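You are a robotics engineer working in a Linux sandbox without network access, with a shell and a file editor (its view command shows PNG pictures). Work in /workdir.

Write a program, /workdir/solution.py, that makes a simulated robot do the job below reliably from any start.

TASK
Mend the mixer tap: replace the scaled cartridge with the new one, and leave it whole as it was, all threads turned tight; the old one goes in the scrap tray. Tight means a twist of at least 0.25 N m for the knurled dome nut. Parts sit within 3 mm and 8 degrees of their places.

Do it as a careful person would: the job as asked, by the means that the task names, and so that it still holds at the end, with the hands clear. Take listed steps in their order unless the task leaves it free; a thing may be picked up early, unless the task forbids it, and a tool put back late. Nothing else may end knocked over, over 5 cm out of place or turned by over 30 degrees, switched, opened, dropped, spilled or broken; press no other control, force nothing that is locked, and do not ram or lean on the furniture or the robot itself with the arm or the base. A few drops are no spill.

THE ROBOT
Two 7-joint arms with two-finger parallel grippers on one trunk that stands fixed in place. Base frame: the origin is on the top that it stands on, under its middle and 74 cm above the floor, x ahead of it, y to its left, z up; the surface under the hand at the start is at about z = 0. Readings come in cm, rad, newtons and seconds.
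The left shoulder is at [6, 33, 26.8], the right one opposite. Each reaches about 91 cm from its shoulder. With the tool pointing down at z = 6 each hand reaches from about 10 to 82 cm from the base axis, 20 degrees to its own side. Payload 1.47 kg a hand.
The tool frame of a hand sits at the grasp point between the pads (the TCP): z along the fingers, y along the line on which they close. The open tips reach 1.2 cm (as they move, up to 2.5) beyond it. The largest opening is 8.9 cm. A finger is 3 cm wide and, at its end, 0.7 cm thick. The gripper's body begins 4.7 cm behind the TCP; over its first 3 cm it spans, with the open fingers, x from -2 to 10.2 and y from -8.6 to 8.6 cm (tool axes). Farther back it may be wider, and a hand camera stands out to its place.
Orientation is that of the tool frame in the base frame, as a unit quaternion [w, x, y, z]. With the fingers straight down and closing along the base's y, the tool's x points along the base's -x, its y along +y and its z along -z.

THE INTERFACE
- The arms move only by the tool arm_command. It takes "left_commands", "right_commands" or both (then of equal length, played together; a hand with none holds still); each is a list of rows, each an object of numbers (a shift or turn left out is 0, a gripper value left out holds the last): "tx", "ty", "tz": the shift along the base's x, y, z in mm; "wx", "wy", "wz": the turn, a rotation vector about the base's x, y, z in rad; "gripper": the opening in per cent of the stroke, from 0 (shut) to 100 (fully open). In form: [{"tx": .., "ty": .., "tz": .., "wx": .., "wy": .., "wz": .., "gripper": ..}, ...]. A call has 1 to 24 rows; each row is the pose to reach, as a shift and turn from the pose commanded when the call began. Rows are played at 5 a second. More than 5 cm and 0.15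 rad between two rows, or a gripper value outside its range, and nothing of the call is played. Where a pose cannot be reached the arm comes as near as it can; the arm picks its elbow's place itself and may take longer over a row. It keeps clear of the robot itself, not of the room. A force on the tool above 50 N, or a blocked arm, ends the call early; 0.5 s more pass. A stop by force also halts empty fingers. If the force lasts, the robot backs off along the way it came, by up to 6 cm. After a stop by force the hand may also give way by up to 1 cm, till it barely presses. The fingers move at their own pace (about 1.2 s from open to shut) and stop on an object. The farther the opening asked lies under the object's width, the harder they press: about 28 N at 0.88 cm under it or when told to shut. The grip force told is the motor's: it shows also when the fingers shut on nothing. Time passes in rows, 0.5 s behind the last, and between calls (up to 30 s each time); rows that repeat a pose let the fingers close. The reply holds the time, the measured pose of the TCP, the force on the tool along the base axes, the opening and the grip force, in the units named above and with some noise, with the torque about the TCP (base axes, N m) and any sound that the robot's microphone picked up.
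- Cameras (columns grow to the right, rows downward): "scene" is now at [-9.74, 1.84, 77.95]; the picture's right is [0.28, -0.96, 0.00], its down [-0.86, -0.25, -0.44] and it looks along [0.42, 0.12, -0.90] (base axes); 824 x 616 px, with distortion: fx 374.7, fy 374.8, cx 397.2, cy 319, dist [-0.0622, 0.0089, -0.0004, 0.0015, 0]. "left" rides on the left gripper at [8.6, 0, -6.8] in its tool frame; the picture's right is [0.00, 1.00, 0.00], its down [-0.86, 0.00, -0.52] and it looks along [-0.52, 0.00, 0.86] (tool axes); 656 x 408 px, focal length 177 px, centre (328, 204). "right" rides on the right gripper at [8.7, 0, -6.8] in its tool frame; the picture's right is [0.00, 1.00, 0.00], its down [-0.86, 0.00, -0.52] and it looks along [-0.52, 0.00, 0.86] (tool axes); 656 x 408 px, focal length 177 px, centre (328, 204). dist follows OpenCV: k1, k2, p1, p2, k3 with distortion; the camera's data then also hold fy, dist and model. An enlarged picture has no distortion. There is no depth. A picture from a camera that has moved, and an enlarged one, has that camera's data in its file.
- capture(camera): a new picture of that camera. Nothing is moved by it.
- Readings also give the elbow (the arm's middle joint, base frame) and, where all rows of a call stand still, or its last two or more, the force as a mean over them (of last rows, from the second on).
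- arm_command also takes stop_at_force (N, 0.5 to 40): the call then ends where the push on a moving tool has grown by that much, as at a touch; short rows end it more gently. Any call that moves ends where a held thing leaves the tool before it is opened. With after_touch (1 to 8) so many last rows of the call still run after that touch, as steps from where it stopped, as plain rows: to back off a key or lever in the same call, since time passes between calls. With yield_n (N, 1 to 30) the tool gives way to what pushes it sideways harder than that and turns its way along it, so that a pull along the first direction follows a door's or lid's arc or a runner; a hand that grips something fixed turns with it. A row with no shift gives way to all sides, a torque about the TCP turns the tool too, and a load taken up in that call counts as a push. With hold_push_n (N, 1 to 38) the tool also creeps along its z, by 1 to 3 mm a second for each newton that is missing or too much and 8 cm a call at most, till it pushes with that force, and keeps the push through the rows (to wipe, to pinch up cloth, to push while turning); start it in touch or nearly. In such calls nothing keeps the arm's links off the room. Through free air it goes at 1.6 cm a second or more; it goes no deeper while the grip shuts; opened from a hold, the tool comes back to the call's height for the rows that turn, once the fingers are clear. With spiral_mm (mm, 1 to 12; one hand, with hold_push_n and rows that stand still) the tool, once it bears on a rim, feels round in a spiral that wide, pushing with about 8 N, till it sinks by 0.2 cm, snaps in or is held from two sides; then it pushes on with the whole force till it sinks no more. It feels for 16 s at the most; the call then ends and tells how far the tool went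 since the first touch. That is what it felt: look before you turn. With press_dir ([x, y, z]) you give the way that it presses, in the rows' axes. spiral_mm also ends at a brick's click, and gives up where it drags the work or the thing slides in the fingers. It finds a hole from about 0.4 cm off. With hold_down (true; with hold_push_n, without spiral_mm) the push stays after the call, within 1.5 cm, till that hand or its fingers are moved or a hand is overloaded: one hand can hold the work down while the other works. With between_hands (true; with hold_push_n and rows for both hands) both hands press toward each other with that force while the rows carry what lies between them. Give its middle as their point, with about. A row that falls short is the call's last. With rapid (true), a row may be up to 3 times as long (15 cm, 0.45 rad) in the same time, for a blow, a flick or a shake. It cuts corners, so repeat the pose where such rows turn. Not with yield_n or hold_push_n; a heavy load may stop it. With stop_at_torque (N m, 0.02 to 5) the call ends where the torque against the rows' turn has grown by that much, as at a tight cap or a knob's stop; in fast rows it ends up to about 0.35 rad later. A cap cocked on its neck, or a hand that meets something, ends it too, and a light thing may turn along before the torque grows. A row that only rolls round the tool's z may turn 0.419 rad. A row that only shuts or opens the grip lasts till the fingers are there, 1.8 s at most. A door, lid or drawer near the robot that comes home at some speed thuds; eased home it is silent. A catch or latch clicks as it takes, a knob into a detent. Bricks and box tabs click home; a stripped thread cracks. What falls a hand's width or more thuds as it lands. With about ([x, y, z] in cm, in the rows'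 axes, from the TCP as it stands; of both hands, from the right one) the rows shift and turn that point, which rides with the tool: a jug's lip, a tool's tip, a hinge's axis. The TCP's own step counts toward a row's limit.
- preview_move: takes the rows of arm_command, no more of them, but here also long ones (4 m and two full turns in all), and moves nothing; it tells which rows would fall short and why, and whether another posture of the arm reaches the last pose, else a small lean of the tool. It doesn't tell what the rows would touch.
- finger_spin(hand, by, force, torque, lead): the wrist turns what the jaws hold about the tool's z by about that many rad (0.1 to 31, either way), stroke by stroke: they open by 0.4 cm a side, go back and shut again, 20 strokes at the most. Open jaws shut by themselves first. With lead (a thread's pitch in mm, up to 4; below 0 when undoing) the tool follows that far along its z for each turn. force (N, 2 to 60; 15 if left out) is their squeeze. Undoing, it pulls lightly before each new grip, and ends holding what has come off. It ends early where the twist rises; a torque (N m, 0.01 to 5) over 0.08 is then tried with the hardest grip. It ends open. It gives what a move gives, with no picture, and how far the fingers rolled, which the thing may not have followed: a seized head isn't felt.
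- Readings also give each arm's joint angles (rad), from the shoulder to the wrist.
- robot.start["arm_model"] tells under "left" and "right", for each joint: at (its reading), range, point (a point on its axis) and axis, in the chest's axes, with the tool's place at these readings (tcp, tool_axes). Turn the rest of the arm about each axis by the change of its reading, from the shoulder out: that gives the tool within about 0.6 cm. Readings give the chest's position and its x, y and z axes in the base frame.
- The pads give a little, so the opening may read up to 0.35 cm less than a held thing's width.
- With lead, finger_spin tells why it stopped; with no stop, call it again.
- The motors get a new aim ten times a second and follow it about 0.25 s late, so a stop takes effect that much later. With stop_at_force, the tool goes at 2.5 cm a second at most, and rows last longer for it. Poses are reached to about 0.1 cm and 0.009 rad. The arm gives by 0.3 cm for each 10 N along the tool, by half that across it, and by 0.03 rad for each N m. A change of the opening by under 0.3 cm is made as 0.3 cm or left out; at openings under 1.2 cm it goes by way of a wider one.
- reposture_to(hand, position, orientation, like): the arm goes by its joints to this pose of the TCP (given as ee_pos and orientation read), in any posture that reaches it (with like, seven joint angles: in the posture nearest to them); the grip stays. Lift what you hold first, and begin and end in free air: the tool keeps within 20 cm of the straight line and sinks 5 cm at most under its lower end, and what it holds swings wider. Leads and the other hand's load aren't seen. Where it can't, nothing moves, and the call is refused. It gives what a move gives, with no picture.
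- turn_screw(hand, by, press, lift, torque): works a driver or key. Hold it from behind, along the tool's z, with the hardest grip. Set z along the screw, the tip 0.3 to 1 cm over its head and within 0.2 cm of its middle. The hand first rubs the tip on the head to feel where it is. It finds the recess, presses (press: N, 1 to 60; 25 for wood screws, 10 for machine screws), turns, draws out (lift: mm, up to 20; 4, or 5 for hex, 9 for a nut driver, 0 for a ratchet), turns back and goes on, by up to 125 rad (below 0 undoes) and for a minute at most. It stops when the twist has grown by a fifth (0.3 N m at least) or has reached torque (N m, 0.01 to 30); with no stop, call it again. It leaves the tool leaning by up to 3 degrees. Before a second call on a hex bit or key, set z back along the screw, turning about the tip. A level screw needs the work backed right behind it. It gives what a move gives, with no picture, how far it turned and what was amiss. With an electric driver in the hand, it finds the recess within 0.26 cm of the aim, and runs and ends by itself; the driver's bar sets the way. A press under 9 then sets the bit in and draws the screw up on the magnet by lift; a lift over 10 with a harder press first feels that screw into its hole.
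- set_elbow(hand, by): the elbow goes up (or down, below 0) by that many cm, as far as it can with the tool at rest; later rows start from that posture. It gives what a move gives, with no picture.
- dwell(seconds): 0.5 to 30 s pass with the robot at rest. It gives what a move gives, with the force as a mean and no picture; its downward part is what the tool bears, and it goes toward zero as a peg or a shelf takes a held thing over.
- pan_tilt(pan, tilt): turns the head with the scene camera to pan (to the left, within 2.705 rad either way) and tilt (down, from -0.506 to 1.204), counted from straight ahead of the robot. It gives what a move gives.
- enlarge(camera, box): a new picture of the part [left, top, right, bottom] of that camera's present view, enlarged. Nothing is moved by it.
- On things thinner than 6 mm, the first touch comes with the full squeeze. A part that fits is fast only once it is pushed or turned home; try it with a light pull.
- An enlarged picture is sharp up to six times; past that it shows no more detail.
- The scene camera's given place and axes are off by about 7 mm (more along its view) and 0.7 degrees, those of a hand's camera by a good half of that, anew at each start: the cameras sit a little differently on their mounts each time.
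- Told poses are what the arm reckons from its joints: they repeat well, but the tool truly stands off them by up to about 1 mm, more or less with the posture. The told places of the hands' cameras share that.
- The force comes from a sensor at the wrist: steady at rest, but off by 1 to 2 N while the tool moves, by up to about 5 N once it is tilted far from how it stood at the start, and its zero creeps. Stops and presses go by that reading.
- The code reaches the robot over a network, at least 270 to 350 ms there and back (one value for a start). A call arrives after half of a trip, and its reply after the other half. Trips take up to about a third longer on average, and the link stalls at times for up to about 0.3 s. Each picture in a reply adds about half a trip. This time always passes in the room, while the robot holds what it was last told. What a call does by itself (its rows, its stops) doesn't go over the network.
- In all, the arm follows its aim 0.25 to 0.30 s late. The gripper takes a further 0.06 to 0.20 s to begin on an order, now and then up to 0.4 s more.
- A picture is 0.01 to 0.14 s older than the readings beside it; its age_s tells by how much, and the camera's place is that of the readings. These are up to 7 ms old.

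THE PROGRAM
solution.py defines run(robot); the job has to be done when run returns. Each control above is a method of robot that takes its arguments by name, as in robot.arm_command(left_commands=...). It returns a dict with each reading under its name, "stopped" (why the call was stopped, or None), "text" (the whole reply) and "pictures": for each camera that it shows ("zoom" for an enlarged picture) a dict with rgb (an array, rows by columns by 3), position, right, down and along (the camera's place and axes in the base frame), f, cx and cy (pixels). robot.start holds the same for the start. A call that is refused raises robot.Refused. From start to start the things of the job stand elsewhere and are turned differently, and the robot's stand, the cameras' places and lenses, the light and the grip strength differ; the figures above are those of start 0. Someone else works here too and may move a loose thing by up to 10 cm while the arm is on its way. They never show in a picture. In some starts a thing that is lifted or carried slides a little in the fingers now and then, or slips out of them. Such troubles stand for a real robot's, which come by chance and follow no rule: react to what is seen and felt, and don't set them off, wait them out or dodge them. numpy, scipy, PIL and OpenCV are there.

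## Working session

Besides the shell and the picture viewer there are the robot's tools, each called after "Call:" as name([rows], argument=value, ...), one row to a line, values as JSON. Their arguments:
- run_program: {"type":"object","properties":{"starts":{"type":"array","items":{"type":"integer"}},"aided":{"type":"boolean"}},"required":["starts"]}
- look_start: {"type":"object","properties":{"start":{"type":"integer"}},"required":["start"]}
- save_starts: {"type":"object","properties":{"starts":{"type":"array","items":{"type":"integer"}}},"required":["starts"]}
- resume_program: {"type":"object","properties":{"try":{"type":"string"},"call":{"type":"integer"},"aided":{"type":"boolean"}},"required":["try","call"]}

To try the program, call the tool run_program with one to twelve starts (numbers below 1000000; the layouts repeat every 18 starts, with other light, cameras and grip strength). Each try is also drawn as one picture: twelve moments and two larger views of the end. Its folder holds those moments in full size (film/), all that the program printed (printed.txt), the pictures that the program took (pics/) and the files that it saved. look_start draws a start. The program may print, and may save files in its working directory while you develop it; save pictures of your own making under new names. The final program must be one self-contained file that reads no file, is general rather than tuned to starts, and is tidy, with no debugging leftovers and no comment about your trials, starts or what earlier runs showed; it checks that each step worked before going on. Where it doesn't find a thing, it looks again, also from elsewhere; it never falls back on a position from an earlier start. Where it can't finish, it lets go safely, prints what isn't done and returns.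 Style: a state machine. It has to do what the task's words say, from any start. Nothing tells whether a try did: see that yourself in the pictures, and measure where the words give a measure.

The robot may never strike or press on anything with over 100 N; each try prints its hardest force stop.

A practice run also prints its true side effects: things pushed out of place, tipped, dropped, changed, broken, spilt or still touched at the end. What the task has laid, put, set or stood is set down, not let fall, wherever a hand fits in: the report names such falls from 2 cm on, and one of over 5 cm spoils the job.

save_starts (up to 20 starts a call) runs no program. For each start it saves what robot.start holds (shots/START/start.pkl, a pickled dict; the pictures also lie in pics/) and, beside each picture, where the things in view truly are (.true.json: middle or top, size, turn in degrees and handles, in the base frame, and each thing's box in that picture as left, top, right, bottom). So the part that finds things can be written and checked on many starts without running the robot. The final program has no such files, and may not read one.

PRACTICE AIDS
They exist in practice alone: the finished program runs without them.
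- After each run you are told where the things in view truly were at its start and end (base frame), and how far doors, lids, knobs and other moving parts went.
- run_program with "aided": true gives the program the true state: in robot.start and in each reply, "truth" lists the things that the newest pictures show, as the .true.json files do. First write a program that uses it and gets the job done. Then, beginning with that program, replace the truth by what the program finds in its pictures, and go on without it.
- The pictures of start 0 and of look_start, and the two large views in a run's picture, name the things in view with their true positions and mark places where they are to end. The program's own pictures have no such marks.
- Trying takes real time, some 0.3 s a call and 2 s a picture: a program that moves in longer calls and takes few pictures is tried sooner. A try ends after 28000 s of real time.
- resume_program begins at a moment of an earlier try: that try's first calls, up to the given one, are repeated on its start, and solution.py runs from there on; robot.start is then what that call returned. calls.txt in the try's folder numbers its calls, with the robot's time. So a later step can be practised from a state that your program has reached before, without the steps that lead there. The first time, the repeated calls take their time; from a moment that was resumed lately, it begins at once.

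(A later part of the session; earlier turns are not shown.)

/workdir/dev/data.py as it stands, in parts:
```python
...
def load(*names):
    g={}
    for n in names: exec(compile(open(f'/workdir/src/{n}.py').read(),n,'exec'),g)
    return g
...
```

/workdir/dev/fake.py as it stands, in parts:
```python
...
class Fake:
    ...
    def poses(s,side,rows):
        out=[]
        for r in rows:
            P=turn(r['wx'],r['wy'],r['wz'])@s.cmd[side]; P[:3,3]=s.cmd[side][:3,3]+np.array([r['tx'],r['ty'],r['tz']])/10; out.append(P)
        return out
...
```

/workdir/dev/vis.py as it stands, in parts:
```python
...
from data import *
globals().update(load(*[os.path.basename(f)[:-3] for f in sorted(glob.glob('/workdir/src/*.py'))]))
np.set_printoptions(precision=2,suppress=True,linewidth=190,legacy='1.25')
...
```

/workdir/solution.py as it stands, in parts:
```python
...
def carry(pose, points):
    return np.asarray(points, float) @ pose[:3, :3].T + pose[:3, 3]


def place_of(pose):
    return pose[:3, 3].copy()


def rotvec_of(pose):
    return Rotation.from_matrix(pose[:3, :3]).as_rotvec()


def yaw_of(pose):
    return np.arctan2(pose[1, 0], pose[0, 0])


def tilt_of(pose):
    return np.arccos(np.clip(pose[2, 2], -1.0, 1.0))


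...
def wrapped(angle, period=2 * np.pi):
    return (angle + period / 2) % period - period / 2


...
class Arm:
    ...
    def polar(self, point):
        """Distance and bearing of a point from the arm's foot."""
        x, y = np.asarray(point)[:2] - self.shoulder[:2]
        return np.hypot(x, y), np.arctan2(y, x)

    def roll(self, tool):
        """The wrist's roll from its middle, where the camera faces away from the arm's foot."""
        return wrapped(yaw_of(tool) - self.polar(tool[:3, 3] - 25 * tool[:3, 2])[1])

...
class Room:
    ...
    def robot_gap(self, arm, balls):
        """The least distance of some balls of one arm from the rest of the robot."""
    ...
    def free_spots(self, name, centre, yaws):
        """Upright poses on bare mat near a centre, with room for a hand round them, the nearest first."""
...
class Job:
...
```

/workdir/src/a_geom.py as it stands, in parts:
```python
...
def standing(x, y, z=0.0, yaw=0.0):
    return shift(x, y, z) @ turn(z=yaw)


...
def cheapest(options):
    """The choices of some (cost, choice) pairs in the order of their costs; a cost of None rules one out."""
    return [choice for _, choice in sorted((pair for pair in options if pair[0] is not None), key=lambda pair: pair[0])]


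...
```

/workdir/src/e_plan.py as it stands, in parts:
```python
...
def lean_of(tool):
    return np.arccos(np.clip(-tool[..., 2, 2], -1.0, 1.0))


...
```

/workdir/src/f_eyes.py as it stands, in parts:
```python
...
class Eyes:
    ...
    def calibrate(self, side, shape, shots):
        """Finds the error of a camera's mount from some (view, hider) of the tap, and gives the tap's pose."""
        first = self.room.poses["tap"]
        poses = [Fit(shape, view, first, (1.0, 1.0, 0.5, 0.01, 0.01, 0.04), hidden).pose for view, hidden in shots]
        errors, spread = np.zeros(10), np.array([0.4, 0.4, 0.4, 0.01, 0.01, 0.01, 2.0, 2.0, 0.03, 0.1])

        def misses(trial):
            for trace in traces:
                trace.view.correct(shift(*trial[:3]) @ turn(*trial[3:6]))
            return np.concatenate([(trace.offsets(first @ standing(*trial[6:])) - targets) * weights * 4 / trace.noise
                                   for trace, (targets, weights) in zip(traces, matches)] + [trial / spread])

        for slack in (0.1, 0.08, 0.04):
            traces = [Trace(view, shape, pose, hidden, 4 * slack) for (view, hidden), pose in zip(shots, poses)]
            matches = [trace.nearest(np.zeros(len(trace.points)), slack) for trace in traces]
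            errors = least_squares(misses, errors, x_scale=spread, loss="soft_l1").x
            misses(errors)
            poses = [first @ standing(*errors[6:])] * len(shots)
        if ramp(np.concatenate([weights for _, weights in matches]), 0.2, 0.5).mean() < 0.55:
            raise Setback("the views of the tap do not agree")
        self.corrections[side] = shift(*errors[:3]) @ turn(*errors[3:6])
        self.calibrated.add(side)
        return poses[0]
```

View /workdir/shots/15/pics/000_scene.png

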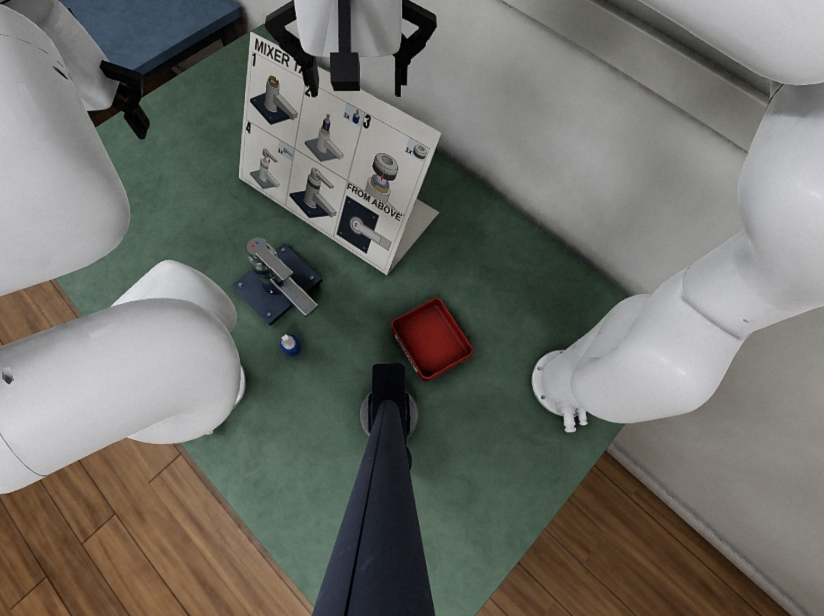

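```bash
cd /workdir; df -h . | tail -1; cat > dev/ed.py <<'E'
def sub(f,a,b):
    f=f if '/' in f else [x for x in __import__('glob').glob('/workdir/src/*.py') if x.split('/')[-1].startswith(f)][0]
    s=open(f).read(); assert s.count(a)==1,(f,a,s.count(a)); open(f,'w').write(s.replace(a,b))
def between(f,a,b,new):
    f=f if '/' in f else [x for x in __import__('glob').glob('/workdir/src/*.py') if x.split('/')[-1].startswith(f)][0]
    s=open(f).read(); assert s.count(a)==1,(f,a,s.count(a)); i=s.index(a); j=s.index(b,i+len(a)) if b else len(s); open(f,'w').write(s[:i]+new+s[j:])
E
cd dev; python - <<'E'
from ed import *
between('e','    def free_spots(','    def tray_spots','''    def free_spots(self, arm, name):
        """Places on the bare mat where an arm can stand a part and take it up again, roomy and near the tap first."""
        tap = place_of(self.poses["tap"])
        places, options, spots = self.mat.places(2.0, tap, 50), [], []
        for place, margin in zip(places, self.mat.margin(places)):
            reach = arm.polar(place)[0]
            if place[0] > 10 and 24 < reach < 60:
                column = np.array([[*place[:2], 2, 3.0], [*place[:2], 9, 4.5], [*place[:2], 16, 6.0]])
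                gap = min(self.gap(column, [name]), self.robot_gap(arm, column) - 2, margin - 5)
                cost = 0.1 * np.linalg.norm(place - tap) + 0.6 * max(0, 6 - gap) + 0.2 * max(0, 30 - reach)
                options.append((cost if gap > 0 else None, place))
        for place in cheapest(options):
            if all(np.linalg.norm(place - spot) > 3.5 for spot in spots):
                spots.append(place)
        return spots

''')
E
cat > build.sh <<'E'
#!/bin/sh
# build.sh [extra dev files...]
cd /workdir; cat src/*.py "$@" > solution.py; python -m py_compile solution.py && rm -rf __pycache__
E
chmod +x build.sh
cat > hooks.py <<'E'


# ---- dev hooks
import pickle, traceback, time
np.set_printoptions(precision=2, suppress=True, linewidth=190, legacy='1.25')
LOG, TRUTH, NOW = [], {}, [0.0]
TN = {'lever': 'tap lever', 'nut': 'knurled dome nut', 'old': 'scaled cartridge', 'new': 'new cartridge', 'tray': 'scrap tray', 'leaflet': 'leaflet'}
def say(*a): print(f"[{len(LOG)} t{NOW[0]:.0f}]", *a)
def packed(r):
    return {**r, 'pictures': {k: {**p, 'rgb': cv2.imencode('.png', p['rgb'])[1]} for k, p in r['pictures'].items()}}
def note(r):
    NOW[0] = r.get('t', NOW[0])
    if r['pictures']:
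        TRUTH.clear(); TRUTH.update({t['name']: t for t in r.get('truth', [])})
def off(name, P):
    t = TRUTH.get(TN.get(name))
    if P is None: return ''
    txt = f"at {place_of(P)} yaw {np.degrees(yaw_of(P)):.0f} tilt {np.degrees(tilt_of(P)):.0f}"
    if t is None: return txt
    c = carry(P, SHAPES[name].corners); mid = (c.min(0) + c.max(0)) / 2 if t.get('tilt', 0) > 3 else carry(P, SHAPES[name].middle)
    d = np.r_[mid[:2] - t['centre'][:2], c[:, 2].min() - t['foot_top_z'][0]]
    dy = np.degrees(wrapped(yaw_of(P) - np.radians(t['yaw']), PERIOD.get(name, np.pi)))
    return txt + f" | err {d} {dy:.0f}deg truetilt {t.get('tilt')}" + (' BAD' if np.abs(d).max() > 0.3 and name != 'leaflet' else '')
def wrap(cls, name, after=None, before=None):
    old = getattr(cls, name)
    def new(s, *a, **k):
        if before: before(s, *a, **k)
        r = old(s, *a, **k)
        if after: after(r, s, *a, **k)
        return r
    setattr(cls, name, new)
def after_call(r, s, name, **a):
    LOG.append((name, a, packed(r))); note(r)
    heard = [l for l in r['text'].splitlines() if l.startswith('heard')]
    side = a.get('hand') or ('left' if 'left_commands' in a else 'right')
    if name == 'preview_move' and 'fall short' in r['text']: say('   preview:', r['text'].splitlines()[0][:170])
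    elif r.get('stopped') or heard or name == 'finger_spin':
        say('   ', name, side, 'stopped:', r.get('stopped'), heard, 'p', r.get(side + '_ee_pos'), 'F', r.get(side + '_ft_force'), 'w', r.get(side + '_grip_width'))
wrap(Link, 'call', after_call)
wrap(Eyes, 'examine', lambda r, s, n, c, g: say(f"  examine {n} {c} merit {r.merit:.2f}", off(n, r.pose)))
wrap(Eyes, 'seek', lambda r, s, n, g: say(f"  seek {n} merit {r.merit:.2f}"))
wrap(Eyes, 'measure_load', lambda r, s, a: say(f"  load {a.held} seen {r}", off(a.held, a.load_pose)))
wrap(Eyes, 'shows_mat', lambda r, s, *a: r or say("  NO MAT"))
wrap(Eyes, 'calibrate', lambda r, s, side, sh, shots: say(f"  calibrated {side} {len(shots)} tap {place_of(r)} {np.degrees(yaw_of(r)):.1f}", TRUTH.get(TN['nut'], {}).get('centre'), TRUTH.get(TN['lever'], {}).get('yaw'), place_of(s.corrections[side]), np.degrees(rotvec_of(s.corrections[side]))))
wrap(Hands, 'close_on', lambda r, s, a, n, g: say(f" {a.side} took {n} lean {np.degrees(lean_of(a.pose)):.0f} roll {a.roll(a.pose):.1f} w {a.opening} square {g.square}"))
wrap(Hands, 'lower', lambda r, s, a, p, f: say(f"  lowered {a.held} to {place_of(p)} left {r:.2f}"))
wrap(Hands, 'press', lambda r, s, a, e: say(f"  pressed to {place_of(a.pose)}"))
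for _n in [*STEPS, 'take_stock', 'withdraw']: wrap(Job, _n, before=lambda s, _n=_n: say('==', _n, f'cpu {time.process_time():.0f}'))
def run(robot):
    LOG.append(('start', {}, packed(robot.start))); note(robot.start)
    try: main(robot)
    except Exception: print(traceback.format_exc()[-1500:])
    finally:
        say('END', f'cpu {time.process_time():.0f}'); pickle.dump(LOG, open('log.pkl', 'wb')); print('\n' * 1500)
def main(robot): Job(robot).run()
E
export OMP_NUM_THREADS=1 OPENBLAS_NUM_THREADS=1; (timeout 560 python fake.py 1 2 3 4 5 7 8 9 | cut -c1-400) & (timeout 560 python fake.py 15 10 11 12 13 14 16 17 | cut -c1-400); wait
```

```text
/dev/vda        252G  2.1G   80G   3% /
1 left sim 231s cpu 6s {'short': 0, 'shots': 8, 'puts': 8} ['The tap is mended.'] []
2 right sim 214s cpu 6s {'short': 0, 'shots': 8, 'puts': 8} ['The tap is mended.'] []
3 right sim 228s cpu 5s {'short': 0, 'shots': 8, 'puts': 8} ['The tap is mended.'] []
4 left sim 230s cpu 5s {'short': 0, 'shots': 8, 'puts': 8} ['The tap is mended.'] []
5 right sim 203s cpu 8s {'short': 0, 'shots': 8, 'puts': 7} ['The tap is mended.'] []
7 left sim 204s cpu 5s {'short': 0, 'shots': 8, 'puts': 7} ['The tap is mended.'] []
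8 left sim 206s cpu 5s {'short': 0, 'shots': 8, 'puts': 7} ['The tap is mended.'] []
9 right sim 198s cpu 5s {'short': 0, 'shots': 8, 'puts': 7} ['The tap is mended.'] []
15 right sim 241s cpu 6s {'short': 3, 'shots': 8, 'puts': 8} ['The tap is mended.'] []
10 right sim 217s cpu 6s {'short': 0, 'shots': 8, 'puts': 8} ['The tap is mended.'] []
11 right sim 196s cpu 5s {'short': 0, 'shots': 8, 'puts': 7} ['The tap is mended.'] []
12 right sim 201s cpu 15s {'short': 0, 'shots': 8, 'puts': 7} ['The tap is mended.'] []
13 right sim 238s cpu 5s {'short': 0, 'shots': 8, 'puts': 8} ['The tap is mended.'] []
14 right sim 225s cpu 5s {'short': 0, 'shots': 8, 'puts': 8} ['The tap is mended.'] []
16 right sim 203s cpu 6s {'short': 0, 'shots': 8, 'puts': 7} ['The tap is mended.'] []
17 left sim 200s cpu 4s {'short': 0, 'shots': 8, 'puts': 7} ['The tap is mended.'] []
```

```bash
cd /workdir; dev/build.sh dev/hooks.py
```

```text
(no output)
```

Call:
run_program(starts=[5], aided=true)

```text
start 5: the program ran to its end; ended at 675 s after 232 calls; force stops 0; side effects: none; picture: runs/016_start5/film.png
truly, at the start (base frame, cm): new cartridge middle [29.5, -32.1, 3.3], turned -7.0 degrees; knurled dome nut middle [23.0, -15.0, 10.9], turned 0.0 degrees; tap lever middle [23.0, -18.5, 14.1], turned 0.0 degrees; scrap top [17.2, -47.9, 0.4], turned -92.0 degrees; leaflet middle [50.8, -11.6, 13.3], turned -102.0 degrees; scrap tray middle [17.2, -47.9, 1.5], turned -92.0 degrees
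truly, at the end (base frame, cm): new cartridge middle [23.0, -15.0, 10.9], turned 1.0 degrees; knurled dome nut middle [23.0, -15.0, 10.9], turned 14.0 degrees; tap lever middle [23.1, -18.5, 14.1], turned 1.0 degrees; scaled cartridge middle [17.4, -47.7, 3.7], turned -142.0 degrees; scrap top [17.2, -47.9, 0.4], turned -92.0 degrees; scrap tray middle [17.2, -47.9, 1.5], turned -92.0 degrees
5.    12.49] yaw 1 tilt 1 | err [0.05 0.07 0.06] -0deg truetilt 1
[199 t616] == latch_lever cpu 23
[205 t629]     arm_command right stopped: stopped in row 9 (right hand): the force on the tool changed by as much as was asked; the commanded pose now lies on the row's line, as far along as the tool got [] p [23.05, -15.04, 17.59] F [-0.3, 0.2, 0.8] w 0.0
[221 t653]     arm_command right stopped: None ['heard: snap'] p [23.05, -15.05, 17.44] F [-4.5, -3.4, 33.3] w 0.0
[222 t654]   pressed to [ 23.03 -15.05  17.46]
[225 t658]   examine lever right merit 0.69 at [ 22.97 -15.05  12.2 ] yaw 2 tilt 0 | err [-0.04  0.05 -0.21] 1deg truetilt 0
[225 t658] == inspect cpu 24
[231 t668]   examine old right merit 0.80 at [ 17.48 -47.82   0.4 ] yaw -143 tilt 0 | err [ 0.08 -0.12 -0.01] -1deg truetilt 0
[232 t668]   examine tray right merit 0.88 at [ 17.54 -47.91  -0.08] yaw 89 tilt 1 | err [ 0.34  0.01 -0.17] 1deg truetilt 0 BAD
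[232 t668] == withdraw cpu 26
The tap is mended.
[233 t674] END cpu 26
```

```bash
cd /workdir; grep -v '^$' runs/016_start5/printed.txt | cut -c1-230
```

```text
[1 t0] == survey cpu 1
[2 t0]   examine leaflet scene merit 0.90 at [ 50.43 -12.18  -0.19] yaw -102 tilt 1 | err [-0.52 -0.6  -0.38] -0deg truetilt 0
[2 t0]   seek leaflet merit 0.90
[3 t0]   examine whole left merit 0.76 at [ 23.12 -15.12  -0.11] yaw 0 tilt 0
[3 t0]   seek whole merit 0.76
[4 t0]   examine tray right merit 0.98 at [ 17.27 -47.57  -0.05] yaw 88 tilt 0 | err [ 0.07  0.33 -0.06] 0deg truetilt 0 BAD
[4 t0]   seek tray merit 0.98
[5 t0]   examine new left merit 0.76 at [ 29.66 -31.94   0.03] yaw 172 tilt 0 | err [0.16 0.16 0.02] -1deg truetilt 0
[5 t0]   seek new merit 0.76
[5 t0] == measure_tap cpu 8
[35 t53]   calibrated right 8 tap [ 23.03 -15.12  -0.1 ] 0.3 [23.0, -15.0, 10.9] 0.0 [ 0.12 -0.16  0.06] [-0.61 -0.51 -0.45]
[39 t62]   examine leaflet right merit 0.70 at [ 50.73 -11.37   0.18] yaw -102 tilt 1 | err [ 0.16  0.26 -0.11] -0deg truetilt 0
[39 t62] == remove_lever cpu 12
[46 t77]  right took lever lean 0 roll 0.8 w 3.81 square True
[47 t79]     arm_command right stopped: None ['heard: pop'] p [22.99, -15.03, 17.48] F [0.0, -0.3, -1.3] w 3.81
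[55 t88]   load lever seen True at [25.49  6.03  7.49] yaw -27 tilt 0 | err [ 0.02  0.02 -0.12] -0deg truetilt 0
[58 t94]     arm_command right stopped: stopped in row 7 (right hand): the force on the tool changed by as much as was asked; the commanded pose now lies on the row's line, as far along as the tool got [] p [25.56, 6.08, 2.6] F [0
[58 t94]   lowered lever to [25.52  6.05  0.  ] left -0.13
[61 t97]   examine lever right merit 0.81 at [25.68  6.11 -0.01] yaw -27 tilt 0 | err [ 0.15  0.07 -0.02] 0deg truetilt 0
[61 t97] == remove_nut cpu 13
[68 t111]  right took nut lean 0 roll -0.0 w 5.29 square True
[69 t181]     finger_spin right stopped: None [] p [22.99, -15.01, 12.4] F [-0.1, -0.4, -0.6] w 6.6
[70 t255]     finger_spin right stopped: None [] p [22.98, -15.01, 12.67] F [0.0, -0.5, 0.3] w 6.65
[71 t296]     finger_spin right stopped: it has come off its thread and is still held [] p [23.0, -14.9, 13.27] F [-0.2, -0.2, -1.1] w 5.29
[81 t314]   load nut seen True at [36.12  3.18  7.5 ] yaw 5 tilt 0 | err [ 0.02  0.07 -0.02] -0deg truetilt 1
[84 t320]     arm_command right stopped: stopped in row 7 (right hand): the force on the tool changed by as much as was asked; the commanded pose now lies on the row's line, as far along as the tool got [] p [35.89, 2.92, 2.53] F 
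[84 t320]   lowered nut to [36.  3.  0.] left -0.07
[87 t323]   examine nut right merit 0.96 at [36.09  3.04  0.03] yaw -0 tilt 0 | err [0.2  0.04 0.02] 0deg truetilt 0
[87 t323] == scrap_old cpu 14
[94 t340]  right took old lean 23 roll 0.6 w 1.0 square False
[102 t354]   examine tray right merit 0.65 at [ 17.4  -47.79  -0.18] yaw 88 tilt 0 | err [ 0.21  0.12 -0.21] 0deg truetilt 0
[103 t354]   load old seen True at [ 17.1  -47.38   6.92] yaw -142 tilt 3 | err [-0.01  0.01 -0.16] -0deg truetilt 0
[106 t360]     arm_command right stopped: stopped in row 6 (right hand): the force on the tool changed by as much as was asked; the commanded pose now lies on the row's line, as far along as the tool got [] p [17.56, -48.0, 8.14] 
[106 t360]   lowered old to [ 17.27 -47.57   0.35] left 0.05
[109 t363]   examine old right merit 0.73 at [ 17.48 -47.84   0.34] yaw -141 tilt 0 | err [ 0.08 -0.15 -0.06] 1deg truetilt 0
[109 t363] == fit_cartridge cpu 19
[114 t372]   examine new right merit 0.81 at [ 29.6  -32.01  -0.03] yaw 174 tilt 0 | err [ 0.1   0.1  -0.03] 1deg truetilt 0
[117 t378]  right took new lean 0 roll 1.4 w 1.0 square True
[123 t386]   load new seen True at [ 23.02 -15.12  12.05] yaw -180 tilt 1 | err [0.02 0.11 0.03] 0deg truetilt 1
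[126 t391]     arm_command right stopped: stopped in row 6 (right hand): the force on the tool changed by as much as was asked; the commanded pose now lies on the row's line, as far along as the tool got [] p [23.1, -14.96, 17.3] 
[126 t391]   lowered new to [ 23.04 -15.07   7.6 ] left 2.74
[127 t402]     arm_command right stopped: stopped in row 3 (right hand): it sank and bears again, or is held from two sides; the commanded pose is now the measured one [] p [22.85, -14.71, 16.18] F [0.5, 0.2, 0.6] w 1.0
[141 t423]   pressed to [ 22.91 -14.77  14.65]
[144 t426]   examine new right merit 0.67 at [ 23.13 -14.98   7.62] yaw -178 tilt 1 | err [ 0.08 -0.05 -0.11] 1deg truetilt 1
[144 t426] == fit_nut cpu 21
[150 t437]   examine nut right merit 0.94 at [36.08  3.03  0.02] yaw -0 tilt 0 | err [ 0.18  0.04 -0.  ] -0deg truetilt 0
[153 t444]  right took nut lean 0 roll -0.1 w 5.29 square True
[158 t450]   load nut seen True at [ 23.01 -15.07  15.52] yaw 0 tilt 0 | err [ 0.11  0.04 -0.09] 0deg truetilt 0
[161 t458]     arm_command right stopped: stopped in row 17 (right hand): the force on the tool changed by as much as was asked; the commanded pose now lies on the row's line, as far along as the tool got [] p [23.04, -14.94, 12.8
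[161 t458]   lowered nut to [ 23.04 -15.06   9.5 ] left 0.72
[164 t461]   examine nut right merit 0.83 at [ 23.1  -15.    10.25] yaw -0 tilt 1 | err [0.11 0.01 0.02] -0deg truetilt 0
[164 t461] == tighten_nut cpu 22
[169 t465]   examine nut right merit 0.80 at [ 23.06 -15.05  10.13] yaw -0 tilt 0 | err [ 0.06 -0.05 -0.09] 0deg truetilt 0
[172 t472]  right took nut lean 0 roll -0.0 w 5.24 square True
[173 t540]     finger_spin right stopped: None [] p [23.1, -14.92, 12.48] F [0.2, -0.1, 0.3] w 6.56
[174 t579]     finger_spin right stopped: the twist at the wrist rose to the torque asked for [] p [23.02, -15.0, 12.34] F [0.2, 0.1, 0.3] w 6.65
[177 t582]   examine nut right merit 0.86 at [ 23.03 -15.07   9.58] yaw -120 tilt 0 | err [ 0.03 -0.06 -0.03] -0deg truetilt 0
[177 t582] == fit_lever cpu 22
[184 t593]   examine lever right merit 0.88 at [25.64  6.09 -0.04] yaw -26 tilt 0 | err [ 0.15  0.03 -0.04] 1deg truetilt 0
[187 t600]  right took lever lean 0 roll 0.0 w 3.81 square True
[193 t608]   load lever seen True at [ 23.01 -14.9   15.55] yaw -4 tilt 2 | err [-0.05  0.14  0.27] -0deg truetilt 2
[196 t613]     arm_command right stopped: stopped in row 10 (right hand): the force on the tool changed by as much as was asked; the commanded pose now lies on the row's line, as far along as the tool got [] p [23.03, -14.96, 15.2
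[196 t613]   lowered lever to [ 23.04 -15.05  12.3 ] left 0.18
[199 t616]   examine lever right merit 0.78 at [ 23.08 -15.    12.49] yaw 1 tilt 1 | err [0.05 0.07 0.06] -0deg truetilt 1
[199 t616] == latch_lever cpu 23
[205 t629]     arm_command right stopped: stopped in row 9 (right hand): the force on the tool changed by as much as was asked; the commanded pose now lies on the row's line, as far along as the tool got [] p [23.05, -15.04, 17.59
[221 t653]     arm_command right stopped: None ['heard: snap'] p [23.05, -15.05, 17.44] F [-4.5, -3.4, 33.3] w 0.0
[222 t654]   pressed to [ 23.03 -15.05  17.46]
[225 t658]   examine lever right merit 0.69 at [ 22.97 -15.05  12.2 ] yaw 2 tilt 0 | err [-0.04  0.05 -0.21] 1deg truetilt 0
[225 t658] == inspect cpu 24
[231 t668]   examine old right merit 0.80 at [ 17.48 -47.82   0.4 ] yaw -143 tilt 0 | err [ 0.08 -0.12 -0.01] -1deg truetilt 0
[232 t668]   examine tray right merit 0.88 at [ 17.54 -47.91  -0.08] yaw 89 tilt 1 | err [ 0.34  0.01 -0.17] 1deg truetilt 0 BAD
[232 t668] == withdraw cpu 26
The tap is mended.
[233 t674] END cpu 26
```

View /workdir/runs/016_start5/film.png

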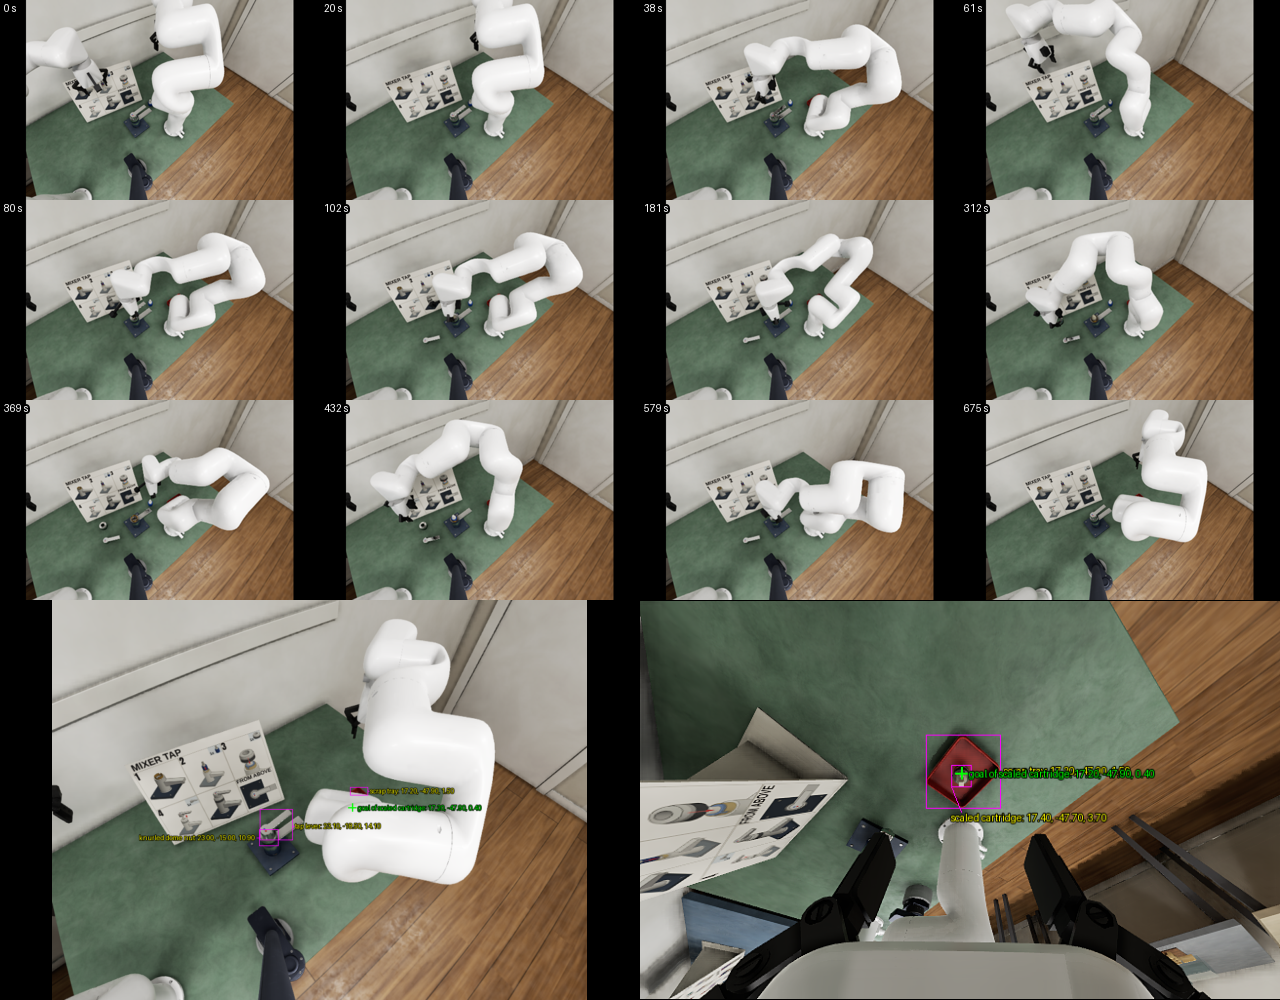

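```bash
cd /workdir/dev; cat > replay.py <<'E'
# replays a logged run through the present sources: replay.py RUN [last call]
import sys,pickle,glob,cv2,numpy as np
def unpack(r): return {**r,'pictures':{k:{**p,'rgb':cv2.imdecode(p['rgb'],1)} for k,p in r['pictures'].items()}}
def logof(run): return pickle.load(open(glob.glob(f'/workdir/runs/{run}*/log.pkl')[0],'rb'))
class Stop(BaseException): pass
class Replay:
    class Refused(Exception): pass
    def __init__(s,run,last=10**9): s.log=logof(run); s.start=unpack(s.log[0][2]); s.i=0; s.last=last
    def __getattr__(s,name):
        def f(**a):
            s.i+=1
            if s.i>=min(len(s.log),s.last): raise Stop('end')
            if s.log[s.i][0]!=name: raise Stop(f'call {s.i}: {name} instead of {s.log[s.i][0]}')
            return unpack(s.log[s.i][2])
        return f
def program(hooks=True):
    g={}
    for f in sorted(glob.glob('/workdir/src/*.py'))+['/workdir/dev/hooks.py']*hooks: exec(compile(open(f).read(),f,'exec'),g)
    return g
def go(g,run,last=10**9):
    r=Replay(run,last)
    if 'note' in g: g['note'](r.start); g['LOG'].clear(); g['LOG'].append(None)
    job=g['Job'](r)
    try: job.run()
    except Stop as e: print('stop:',e)
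    return job,r
if __name__=='__main__': go(program(),sys.argv[1],*map(int,sys.argv[2:]))
E
cat > k1.py <<'E'
from replay import *
np.set_printoptions(precision=2,suppress=True,linewidth=190,legacy='1.25')
L=logof(sys.argv[1])
for i in map(int,sys.argv[2:]):
    n,a,r=L[i]; side='left' if 'left_commands' in a or a.get('hand')=='left' else 'right'
    rows=a.get(side+'_commands')
    print(i,n,{k:v for k,v in a.items() if 'commands' not in k},rows and (len(rows),{k:round(v,2) for k,v in rows[-1].items() if abs(v)>.005 or k=='gripper'}),'->',r.get(side+'_ee_pos'),r.get(side+'_ft_force'),r.get(side+'_moment'),r.get(side+'_grip_width'))
E
python k1.py 016 $(seq 42 48) $(seq 64 73) $(seq 90 96) $(seq 121 142) $(seq 157 162) $(seq 169 175) $(seq 192 222); python - <<'E'
from replay import *
L=logof('016'); print(L[69][2]['text']); print(L[123][2]['truth'])
E
```

```text
42 arm_command {} (5, {'tz': -144.65, 'gripper': 62.92}) -> [23.0, -15.0, 19.53] [0.3, -0.7, 0.2] [0.11, 0.05, 0.0] 5.59
43 arm_command {} (1, {}) -> [22.99, -15.01, 19.57] [0.4, -0.7, 0.0] [0.11, 0.06, 0.0] 5.59
44 arm_command {'stop_at_force': 6} (5, {'tx': -0.03, 'ty': -0.24, 'tz': -45.0}) -> [23.03, -15.05, 15.02] [0.1, -0.4, 0.0] [0.07, 0.02, 0.01] 5.59
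45 arm_command {} (1, {'gripper': 0.0}) -> [23.0, -15.04, 15.04] [0.2, -0.3, 0.4] [0.05, 0.04, 0.01] 3.81
46 arm_command {'stop_at_force': 40.0} (8, {'tz': 23.97}) -> [22.99, -15.03, 17.48] [0.0, -0.3, -1.3] [0.06, 0.01, -0.01] 3.81
47 arm_command {} (1, {'tz': 10.0}) -> [23.12, -15.04, 18.42] [0.0, -0.3, -1.5] [0.07, 0.01, 0.01] 3.81
48 preview_move {} (14, {'tx': 24.79, 'ty': 210.8, 'tz': -156.94, 'wx': 0.01, 'wz': -0.47}) -> None None None None
64 arm_command {} (1, {'gripper': 79.21}) -> [23.05, -15.05, 16.54] [0.1, -0.3, 0.1] [0.05, 0.02, 0.0] 7.0
65 arm_command {} (1, {}) -> [23.04, -15.05, 16.54] [0.0, -0.4, 0.0] [0.06, 0.01, 0.0] 7.0
66 arm_command {'stop_at_force': 6} (5, {'tx': -0.03, 'ty': -0.24, 'tz': -45.0}) -> [23.02, -15.06, 12.03] [0.0, -0.1, 0.5] [0.02, 0.01, 0.0] 7.0
67 arm_command {} (1, {'gripper': 0.0}) -> [22.99, -15.02, 12.05] [-3.3, 2.5, 0.8] [0.03, 0.03, 0.01] 5.29
68 finger_spin {'hand': 'right', 'by': -31, 'force': 40, 'lead': -1.5} None -> [22.99, -15.01, 12.4] [-0.1, -0.4, -0.6] [0.07, -0.02, 0.0] 6.6
69 finger_spin {'hand': 'right', 'by': -31, 'force': 40, 'lead': -1.5} None -> [22.98, -15.01, 12.67] [0.0, -0.5, 0.3] [0.07, 0.01, -0.01] 6.65
70 finger_spin {'hand': 'right', 'by': -31, 'force': 40, 'lead': -1.5} None -> [23.0, -14.9, 13.27] [-0.2, -0.2, -1.1] [0.03, -0.03, -0.01] 5.29
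71 arm_command {'stop_at_force': 10} (14, {'tz': 39.87}) -> [23.03, -14.88, 17.36] [0.4, -0.1, -1.1] [0.02, 0.06, -0.01] 5.29
72 arm_command {} (1, {'tz': 10.0}) -> [22.99, -14.92, 18.34] [0.0, -0.1, -1.1] [0.01, 0.01, -0.01] 5.29
73 preview_move {} (24, {'tx': 130.0, 'ty': 179.0, 'tz': -157.0, 'wx': 0.03, 'wy': -0.02, 'wz': -3.58}) -> None None None None
90 arm_command {} (1, {'gripper': 31.46}) -> [23.02, -12.74, 18.58] [0.3, -0.5, 0.5] [0.1, 0.05, -0.06] 2.75
91 arm_command {} (1, {}) -> [23.02, -12.74, 18.58] [0.2, -0.6, 0.6] [0.13, 0.03, -0.05] 2.75
92 arm_command {'stop_at_force': 6} (5, {'tx': 0.06, 'ty': -17.45, 'tz': -41.48}) -> [23.01, -14.54, 14.48] [0.6, -0.3, 0.0] [0.05, 0.08, -0.07] 2.75
93 arm_command {} (1, {'gripper': 0.0}) -> [23.04, -14.36, 14.8] [-1.4, -0.2, 8.1] [0.07, 0.06, -0.04] 1.0
94 arm_command {'stop_at_force': 40.0} (11, {'tz': 32.4}) -> [23.02, -14.47, 17.67] [0.4, -0.7, -0.3] [0.12, 0.05, -0.06] 1.0
95 arm_command {} (1, {'tz': 10.0}) -> [23.01, -14.49, 18.68] [0.3, -0.4, -0.3] [0.07, 0.04, -0.06] 1.0
96 preview_move {} (24, {'tx': -54.27, 'ty': -335.26, 'tz': -114.9, 'wy': -0.01, 'wz': -2.49}) -> None None None None
121 arm_command {} (1, {'tz': -15.0}) -> [23.03, -15.04, 19.01] [0.3, -0.3, -0.4] [0.05, 0.05, 0.0] 1.0
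122 enlarge {'camera': 'right', 'box': [231.62757131328163, 170.04674532891408, 424.2024470576527, 289.8189241455351]} None -> None None None None
123 arm_command {} (1, {'tx': 0.09, 'ty': 0.18}) -> [23.03, -15.04, 19.02] [0.5, -0.4, -0.3] [0.06, 0.06, 0.0] 1.0
124 arm_command {} (1, {'tz': -8.9}) -> [23.08, -15.02, 18.14] [0.5, -0.5, -0.5] [0.08, 0.07, 0.0] 1.0
125 arm_command {'stop_at_force': 4} (16, {'tz': -46.0}) -> [23.1, -14.96, 17.3] [0.0, 1.1, 0.3] [0.17, 0.15, -0.01] 1.0
126 arm_command {'hold_push_n': 8, 'spiral_mm': 3} (3, {}) -> [22.85, -14.71, 16.18] [0.5, 0.2, 0.6] [0.01, 0.07, -0.01] 1.0
127 arm_command {} (3, {}) -> [22.85, -14.71, 16.18] [0.4, 0.0, 0.1] [0.03, 0.03, 0.0] 1.0
128 arm_command {} (3, {'tz': -2.5}) -> [22.86, -14.7, 16.17] [-1.0, -2.1, 4.9] [-0.01, 0.1, 0.01] 1.0
129 arm_command {} (3, {'tx': -0.17, 'ty': -0.25, 'tz': -2.5}) -> [22.87, -14.69, 16.15] [-1.6, -2.5, 10.5] [-0.13, 0.16, 0.0] 1.0
130 arm_command {} (3, {'tx': -0.24, 'ty': -0.3, 'tz': -2.5}) -> [22.89, -14.68, 16.13] [-2.9, -4.4, 15.5] [-0.2, 0.22, -0.01] 1.0
131 arm_command {} (3, {'tx': -0.4, 'ty': -0.53, 'tz': -2.5}) -> [22.88, -14.68, 16.11] [-2.7, -4.3, 18.6] [-0.25, 0.24, 0.0] 1.0
132 arm_command {} (3, {'tx': -0.37, 'ty': -0.52, 'tz': -2.5}) -> [22.91, -14.67, 15.99] [-2.2, -3.8, 19.5] [-0.22, 0.14, -0.01] 1.0
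133 arm_command {} (3, {'tx': -0.31, 'ty': -0.46, 'tz': -2.5}) -> [22.93, -14.69, 15.79] [-1.9, -4.1, 19.8] [-0.14, 0.13, 0.0] 1.0
134 arm_command {} (3, {'tx': -0.28, 'ty': -0.49, 'tz': -2.5}) -> [22.94, -14.71, 15.51] [-1.8, -3.0, 20.0] [-0.07, 0.11, 0.0] 1.0
135 arm_command {} (3, {'tx': -0.26, 'ty': -0.36, 'tz': -2.5}) -> [22.94, -14.73, 15.22] [-1.1, -2.3, 19.6] [-0.07, 0.15, -0.01] 1.0
136 arm_command {} (3, {'tx': -0.18, 'ty': -0.28, 'tz': -2.5}) -> [22.91, -14.73, 14.99] [-0.8, -1.7, 19.1] [-0.07, 0.03, 0.01] 1.0
137 arm_command {} (3, {'tx': -0.14, 'ty': -0.2, 'tz': -2.5}) -> [22.92, -14.74, 14.73] [-0.3, -0.9, 19.2] [-0.03, 0.05, -0.01] 1.0
138 arm_command {} (3, {'tx': -0.08, 'ty': -0.11, 'tz': -2.5}) -> [22.9, -14.75, 14.66] [-1.5, -2.6, 23.0] [-0.04, 0.13, 0.01] 1.0
139 arm_command {} (3, {'tx': -0.23, 'ty': -0.31, 'tz': -2.5}) -> [22.92, -14.76, 14.65] [-2.8, -4.5, 27.2] [-0.06, 0.21, 0.01] 1.0
140 arm_command {} (3, {'tx': 3.36, 'ty': 3.3, 'tz': 14.7, 'wx': 0.01, 'wy': -0.01}) -> [22.91, -14.77, 14.65] [1.9, 1.8, -0.8] [0.07, 0.03, 0.01] 1.0
141 arm_command {} (1, {'gripper': 31.46}) -> [22.91, -14.77, 14.65] [0.3, -0.4, 0.2] [0.06, 0.05, 0.0] 2.81
142 arm_command {} (3, {'tx': -1.02, 'ty': 0.88, 'tz': 44.98}) -> [22.77, -14.72, 19.16] [0.2, -0.2, 0.1] [0.03, 0.03, 0.0] 2.81
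157 enlarge {'camera': 'right', 'box': [223.0235642824676, 185.27791275605375, 431.87562676188753, 315.17370771276615]} None -> None None None None
158 arm_command {} (1, {'tx': 0.06}) -> [23.03, -15.06, 18.13] [-0.1, -0.4, -1.0] [0.07, -0.02, 0.0] 5.29
159 arm_command {} (1, {'tz': -8.75}) -> [23.04, -15.04, 17.27] [0.3, 0.1, -1.1] [-0.01, 0.05, -0.01] 5.29
160 arm_command {'stop_at_force': 4} (20, {'tz': -59.05}) -> [23.04, -14.94, 12.8] [0.2, 0.1, 0.5] [0.04, 0.06, 0.01] 5.24
161 arm_command {} (1, {'gripper': 79.1}) -> [23.08, -15.09, 12.8] [0.4, -0.2, 0.2] [0.03, 0.06, 0.0] 7.0
162 arm_command {} (3, {'tx': 0.13, 'ty': 0.15, 'tz': 45.0}) -> [23.09, -15.07, 17.29] [0.1, -0.3, -0.3] [0.04, 0.02, -0.01] 7.0
169 arm_command {} (1, {'tx': 0.17, 'ty': 0.11, 'tz': -1.26, 'wz': -0.01}) -> [23.1, -15.08, 17.14] [0.2, -0.3, 0.3] [0.04, 0.03, -0.01] 7.0
170 arm_command {'stop_at_force': 6} (5, {'tx': -0.03, 'ty': -0.24, 'tz': -45.0}) -> [23.1, -15.07, 12.63] [0.3, -0.5, 0.3] [0.07, 0.05, 0.0] 7.0
171 arm_command {} (1, {'gripper': 0.0}) -> [23.02, -15.0, 12.65] [-2.4, 1.7, 0.6] [0.25, 0.23, -0.01] 5.24
172 finger_spin {'hand': 'right', 'by': 31, 'force': 40, 'lead': 1.5, 'torque': 0.45} None -> [23.1, -14.92, 12.48] [0.2, -0.1, 0.3] [0.03, 0.03, 0.0] 6.56
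173 finger_spin {'hand': 'right', 'by': 31, 'force': 40, 'lead': 1.5, 'torque': 0.45} None -> [23.02, -15.0, 12.34] [0.2, 0.1, 0.3] [0.0, 0.03, 0.0] 6.65
174 arm_command {} (1, {'gripper': 94.94}) -> [23.02, -15.0, 12.34] [0.2, 0.0, 0.3] [0.0, 0.04, 0.0] 8.43
175 arm_command {} (3, {'tx': 0.27, 'ty': -0.24, 'tz': 45.0}) -> [23.07, -15.09, 16.86] [0.3, -0.2, 0.4] [0.03, 0.05, -0.01] 8.43
192 enlarge {'camera': 'right', 'box': [184.86630412593524, 193.72338823732133, 469.7888508494326, 370.93131363852086]} None -> None None None None
193 arm_command {} (1, {'tx': 0.12, 'ty': 0.17, 'wx': -0.05, 'wz': 0.08}) -> [23.02, -15.02, 18.38] [0.8, 0.1, -1.3] [0.0, 0.13, -0.02] 3.76
194 arm_command {} (1, {'tz': -8.53}) -> [23.04, -15.01, 17.46] [0.5, 0.1, -0.9] [0.01, 0.08, -0.01] 3.76
195 arm_command {'stop_at_force': 4} (12, {'tz': -34.0}) -> [23.03, -14.96, 15.26] [0.0, 0.2, 0.6] [0.03, 0.06, -0.02] 3.76
196 arm_command {} (1, {'gripper': 62.47}) -> [23.1, -15.0, 15.23] [0.3, 0.2, 0.2] [-0.02, 0.05, -0.02] 5.59
197 arm_command {} (3, {'tx': -0.17, 'ty': 2.48, 'tz': 44.93}) -> [23.04, -14.77, 19.8] [0.8, 0.2, 0.3] [-0.02, 0.13, -0.02] 5.59
198 enlarge {'camera': 'right', 'box': [206.25387453015972, 161.57028902626988, 449.16585176468334, 312.6496895014004]} None -> None None None None
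199 preview_move {} (16, {'tx': 0.33, 'ty': -3.1, 'tz': -0.09, 'wx': 0.04, 'wy': -0.05, 'wz': -1.65}) -> None None None None
200 arm_command {} (15, {'tx': 0.33, 'ty': -3.1, 'wx': 0.04, 'wy': -0.05, 'wz': -1.65}) -> [23.05, -15.06, 19.77] [0.1, -0.1, 0.1] [0.03, 0.02, -0.01] 5.59
201 reposture_to {'hand': 'right', 'position': [23.045297708885496, -15.021878796215951, 19.753147950838123], 'orientation': [0.002702797579577614, 0.9999928197501209, 0.0026334327110950147, -0.0003469374614810539], 'like': [0.8157562811682294, -0.7925837298411682, 0.0, 2.7757617211268846, -0.0037981701764154014, 1.1635097428403955, 0.8109588666748372]} None -> [23.06, -15.06, 19.75] [0.4, 0.2, 0.6] [-0.02, 0.06, 0.0] 5.59
202 arm_command {} (1, {'tz': -0.09}) -> [23.06, -15.06, 19.74] [0.4, 0.1, 0.6] [-0.01, 0.06, 0.0] 5.59
203 arm_command {} (1, {'gripper': 0.0}) -> [23.06, -15.06, 19.74] [0.3, 0.2, 0.5] [-0.02, 0.05, 0.0] 0.0
204 arm_command {'stop_at_force': 3} (10, {'tz': -30.0}) -> [23.05, -15.04, 17.59] [-0.3, 0.2, 0.8] [-0.05, 0.05, -0.01] 0.0
205 arm_command {} (3, {}) -> [23.05, -15.04, 17.59] [0.0, 0.3, 0.7] [-0.05, 0.06, -0.01] 0.0
206 arm_command {} (3, {'tz': -1.2}) -> [23.06, -15.03, 17.58] [0.2, 0.4, 2.6] [-0.04, 0.06, 0.0] 0.0
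207 arm_command {} (3, {'tx': 0.02, 'ty': 0.01, 'tz': -1.2}) -> [23.07, -15.02, 17.58] [-0.7, -0.5, 5.0] [-0.06, 0.1, 0.0] 0.0
208 arm_command {} (3, {'tx': -0.08, 'ty': -0.1, 'tz': -1.2}) -> [23.06, -15.02, 17.58] [-0.2, 0.1, 6.5] [-0.04, 0.08, 0.0] 0.0
209 arm_command {} (3, {'tx': -0.02, 'ty': -0.02, 'tz': -1.2}) -> [23.06, -15.01, 17.57] [-1.8, -1.2, 10.7] [-0.09, 0.14, 0.0] 0.0
210 arm_command {} (3, {'tx': -0.22, 'ty': -0.18, 'tz': -1.2}) -> [23.07, -15.0, 17.57] [-2.5, -2.1, 13.1] [-0.11, 0.17, 0.0] 0.0
211 arm_command {} (3, {'tx': -0.3, 'ty': -0.29, 'tz': -1.2}) -> [23.07, -14.99, 17.57] [-3.4, -3.0, 15.4] [-0.14, 0.19, 0.0] 0.0
212 arm_command {} (3, {'tx': -0.41, 'ty': -0.4, 'tz': -1.2}) -> [23.06, -15.01, 17.57] [-2.8, -2.3, 16.6] [-0.1, 0.17, 0.0] 0.0
213 arm_command {} (3, {'tx': -0.34, 'ty': -0.31, 'tz': -1.2}) -> [23.06, -15.0, 17.56] [-3.4, -2.8, 18.5] [-0.12, 0.19, 0.0] 0.0
214 arm_command {} (3, {'tx': -0.41, 'ty': -0.37, 'tz': -1.2}) -> [23.05, -15.02, 17.56] [-2.8, -1.8, 19.8] [-0.11, 0.16, -0.01] 0.0
215 arm_command {} (3, {'tx': -0.34, 'ty': -0.25, 'tz': -1.2}) -> [23.06, -15.01, 17.56] [-4.2, -2.9, 23.9] [-0.16, 0.22, 0.0] 0.0
216 arm_command {} (3, {'tx': -0.5, 'ty': -0.38, 'tz': -1.2}) -> [23.05, -15.02, 17.55] [-3.4, -2.1, 25.4] [-0.14, 0.22, -0.01] 0.0
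217 arm_command {} (3, {'tx': -0.41, 'ty': -0.29, 'tz': -1.2}) -> [23.03, -14.99, 17.55] [-2.0, -4.1, 27.2] [-0.17, 0.2, -0.01] 0.0
218 arm_command {} (3, {'tx': -0.24, 'ty': -0.53, 'tz': -1.2}) -> [23.03, -15.02, 17.55] [-2.4, -2.6, 28.7] [-0.09, 0.25, 0.0] 0.0
219 arm_command {} (3, {'tx': -0.29, 'ty': -0.35, 'tz': -1.2}) -> [23.04, -15.02, 17.54] [-3.5, -2.5, 30.4] [-0.11, 0.25, 0.0] 0.0
220 arm_command {} (3, {'tx': -0.42, 'ty': -0.34, 'tz': -1.2}) -> [23.05, -15.05, 17.44] [-4.5, -3.4, 33.3] [-0.1, 0.32, -0.01] 0.0
221 arm_command {} (3, {'tx': 3.95, 'ty': 3.69, 'tz': 16.5, 'wx': 0.01, 'wy': -0.01}) -> [23.03, -15.05, 17.46] [0.1, 0.7, 1.6] [-0.02, 0.07, -0.02] 0.0
222 arm_command {} (1, {'tz': 25.0}) -> [23.02, -15.06, 19.92] [0.2, 0.2, 0.4] [-0.01, 0.04, -0.01] 0.0
t: 255.2
left_ee_pos: [40.79, 23.69, 37.97]
left_orientation: [0.001, 0.992, -0.13, 0.002]
left_ft_force: [0.4, 0.6, -0.1]
left_mean force: [0.38, 0.45, -0.07]
left_moment: [-0.08, 0.06, 0.01]
left_grip_width: 8.87
left_grasp_force: 0.1
left_joint angles: [0.284, -0.386, -0.019, 1.986, -0.005, 1.538, 0.007]
left_elbow: [0.11, 34.79, 55.9]
right_ee_pos: [22.98, -15.01, 12.67]
right_orientation: [0.008, 0.216, 0.976, -0.003]
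right_ft_force: [0.0, -0.5, 0.3]
right_mean force: [0.06, -0.49, 0.37]
right_moment: [0.07, 0.01, -0.01]
right_grip_width: 6.65
right_grasp_force: 0.0
right_joint angles: [1.271, -0.749, -0.489, 2.916, -0.424, 0.956, -1.552]
right_elbow: [3.39, -49.51, 51.41]
chest position: [-0.0, -0.01, 26.79]
chest axes: [[1.0, 0.0, 0.0], [0.0, 1.0, 0.0], [0.0, 0.0, 1.0]]
head pan, tilt: [-0.689, 1.014]
fingers rolled: -10.821
strokes: 6
[{'name': 'new cartridge', 'centre': [23.0, -15.2, 15.3], 'size': [4.0, 3.5, 6.5], 'yaw': 0.0, 'tilt': 1, 'foot_top_z': [12.1, 18.6]}, {'name': 'knurled dome nut', 'centre': [35.9, 3.0, 1.3], 'size': [5.2, 5.2, 2.6], 'yaw': 16.0, 'tilt': 0, 'foot_top_z': [0.0, 2.6]}, {'name': 'tap lever', 'centre': [24.0, 3.0, 1.7], 'size': [3.8, 10.7, 3.4], 'yaw': -27.0, 'tilt': 0, 'foot_top_z': [0.0, 3.4]}, {'name': 'leaflet', 'centre': [50.8, -11.6, 13.3], 'size': [42.0, 19.3, 26.5], 'yaw': -102.0, 'tilt': 0, 'foot_top_z': [0.0, 26.5]}, {'name': 'scrap tray', 'centre': [17.2, -47.9, 1.5], 'size': [13.0, 11.0, 3.0], 'yaw': -92.0, 'tilt': 0, 'foot_top_z': [0.0, 3.0]}]
```

```bash
cd /workdir/dev; python - <<'E'
from ed import *
sub('f','''        first = self.room.poses["tap"]
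''','''        first = standing(*self.room.poses["tap"][:2, 3], 0, yaw_of(self.room.poses["tap"]))
''')
E
cat > k2.py <<'E'
# replays vision only: calibration, then re-measures all logged examine/load calls with the logged guesses
from replay import *
g=program(); 
if len(sys.argv)>2: exec(sys.argv[2],g)
E
python replay.py 016 | cut -c1-200 | grep -E 'calib|examine|load|stop:'
```

```text
[2 t0]   examine leaflet scene merit 0.90 at [ 50.43 -12.18  -0.19] yaw -102 tilt 1 | err [-0.52 -0.6  -0.38] -0deg truetilt 0
[3 t0]   examine whole left merit 0.76 at [ 23.12 -15.12  -0.11] yaw 0 tilt 0
[4 t0]   examine tray right merit 0.98 at [ 17.27 -47.57  -0.05] yaw 88 tilt 0 | err [ 0.07  0.33 -0.06] 0deg truetilt 0 BAD
[5 t0]   examine new left merit 0.76 at [ 29.66 -31.94   0.03] yaw 172 tilt 0 | err [0.16 0.16 0.02] -1deg truetilt 0
[35 t53]   calibrated right 8 tap [ 23.04 -15.06   0.  ] 0.1 [23.0, -15.0, 10.9] 0.0 [ 0.13 -0.04 -0.  ] [-0.44 -0.51 -0.45]
[39 t62]   examine leaflet right merit 0.70 at [ 50.75 -11.29   0.17] yaw -102 tilt 1 | err [ 0.15  0.34 -0.08] -0deg truetilt 0
stop: call 43: reposture_to instead of arm_command
```

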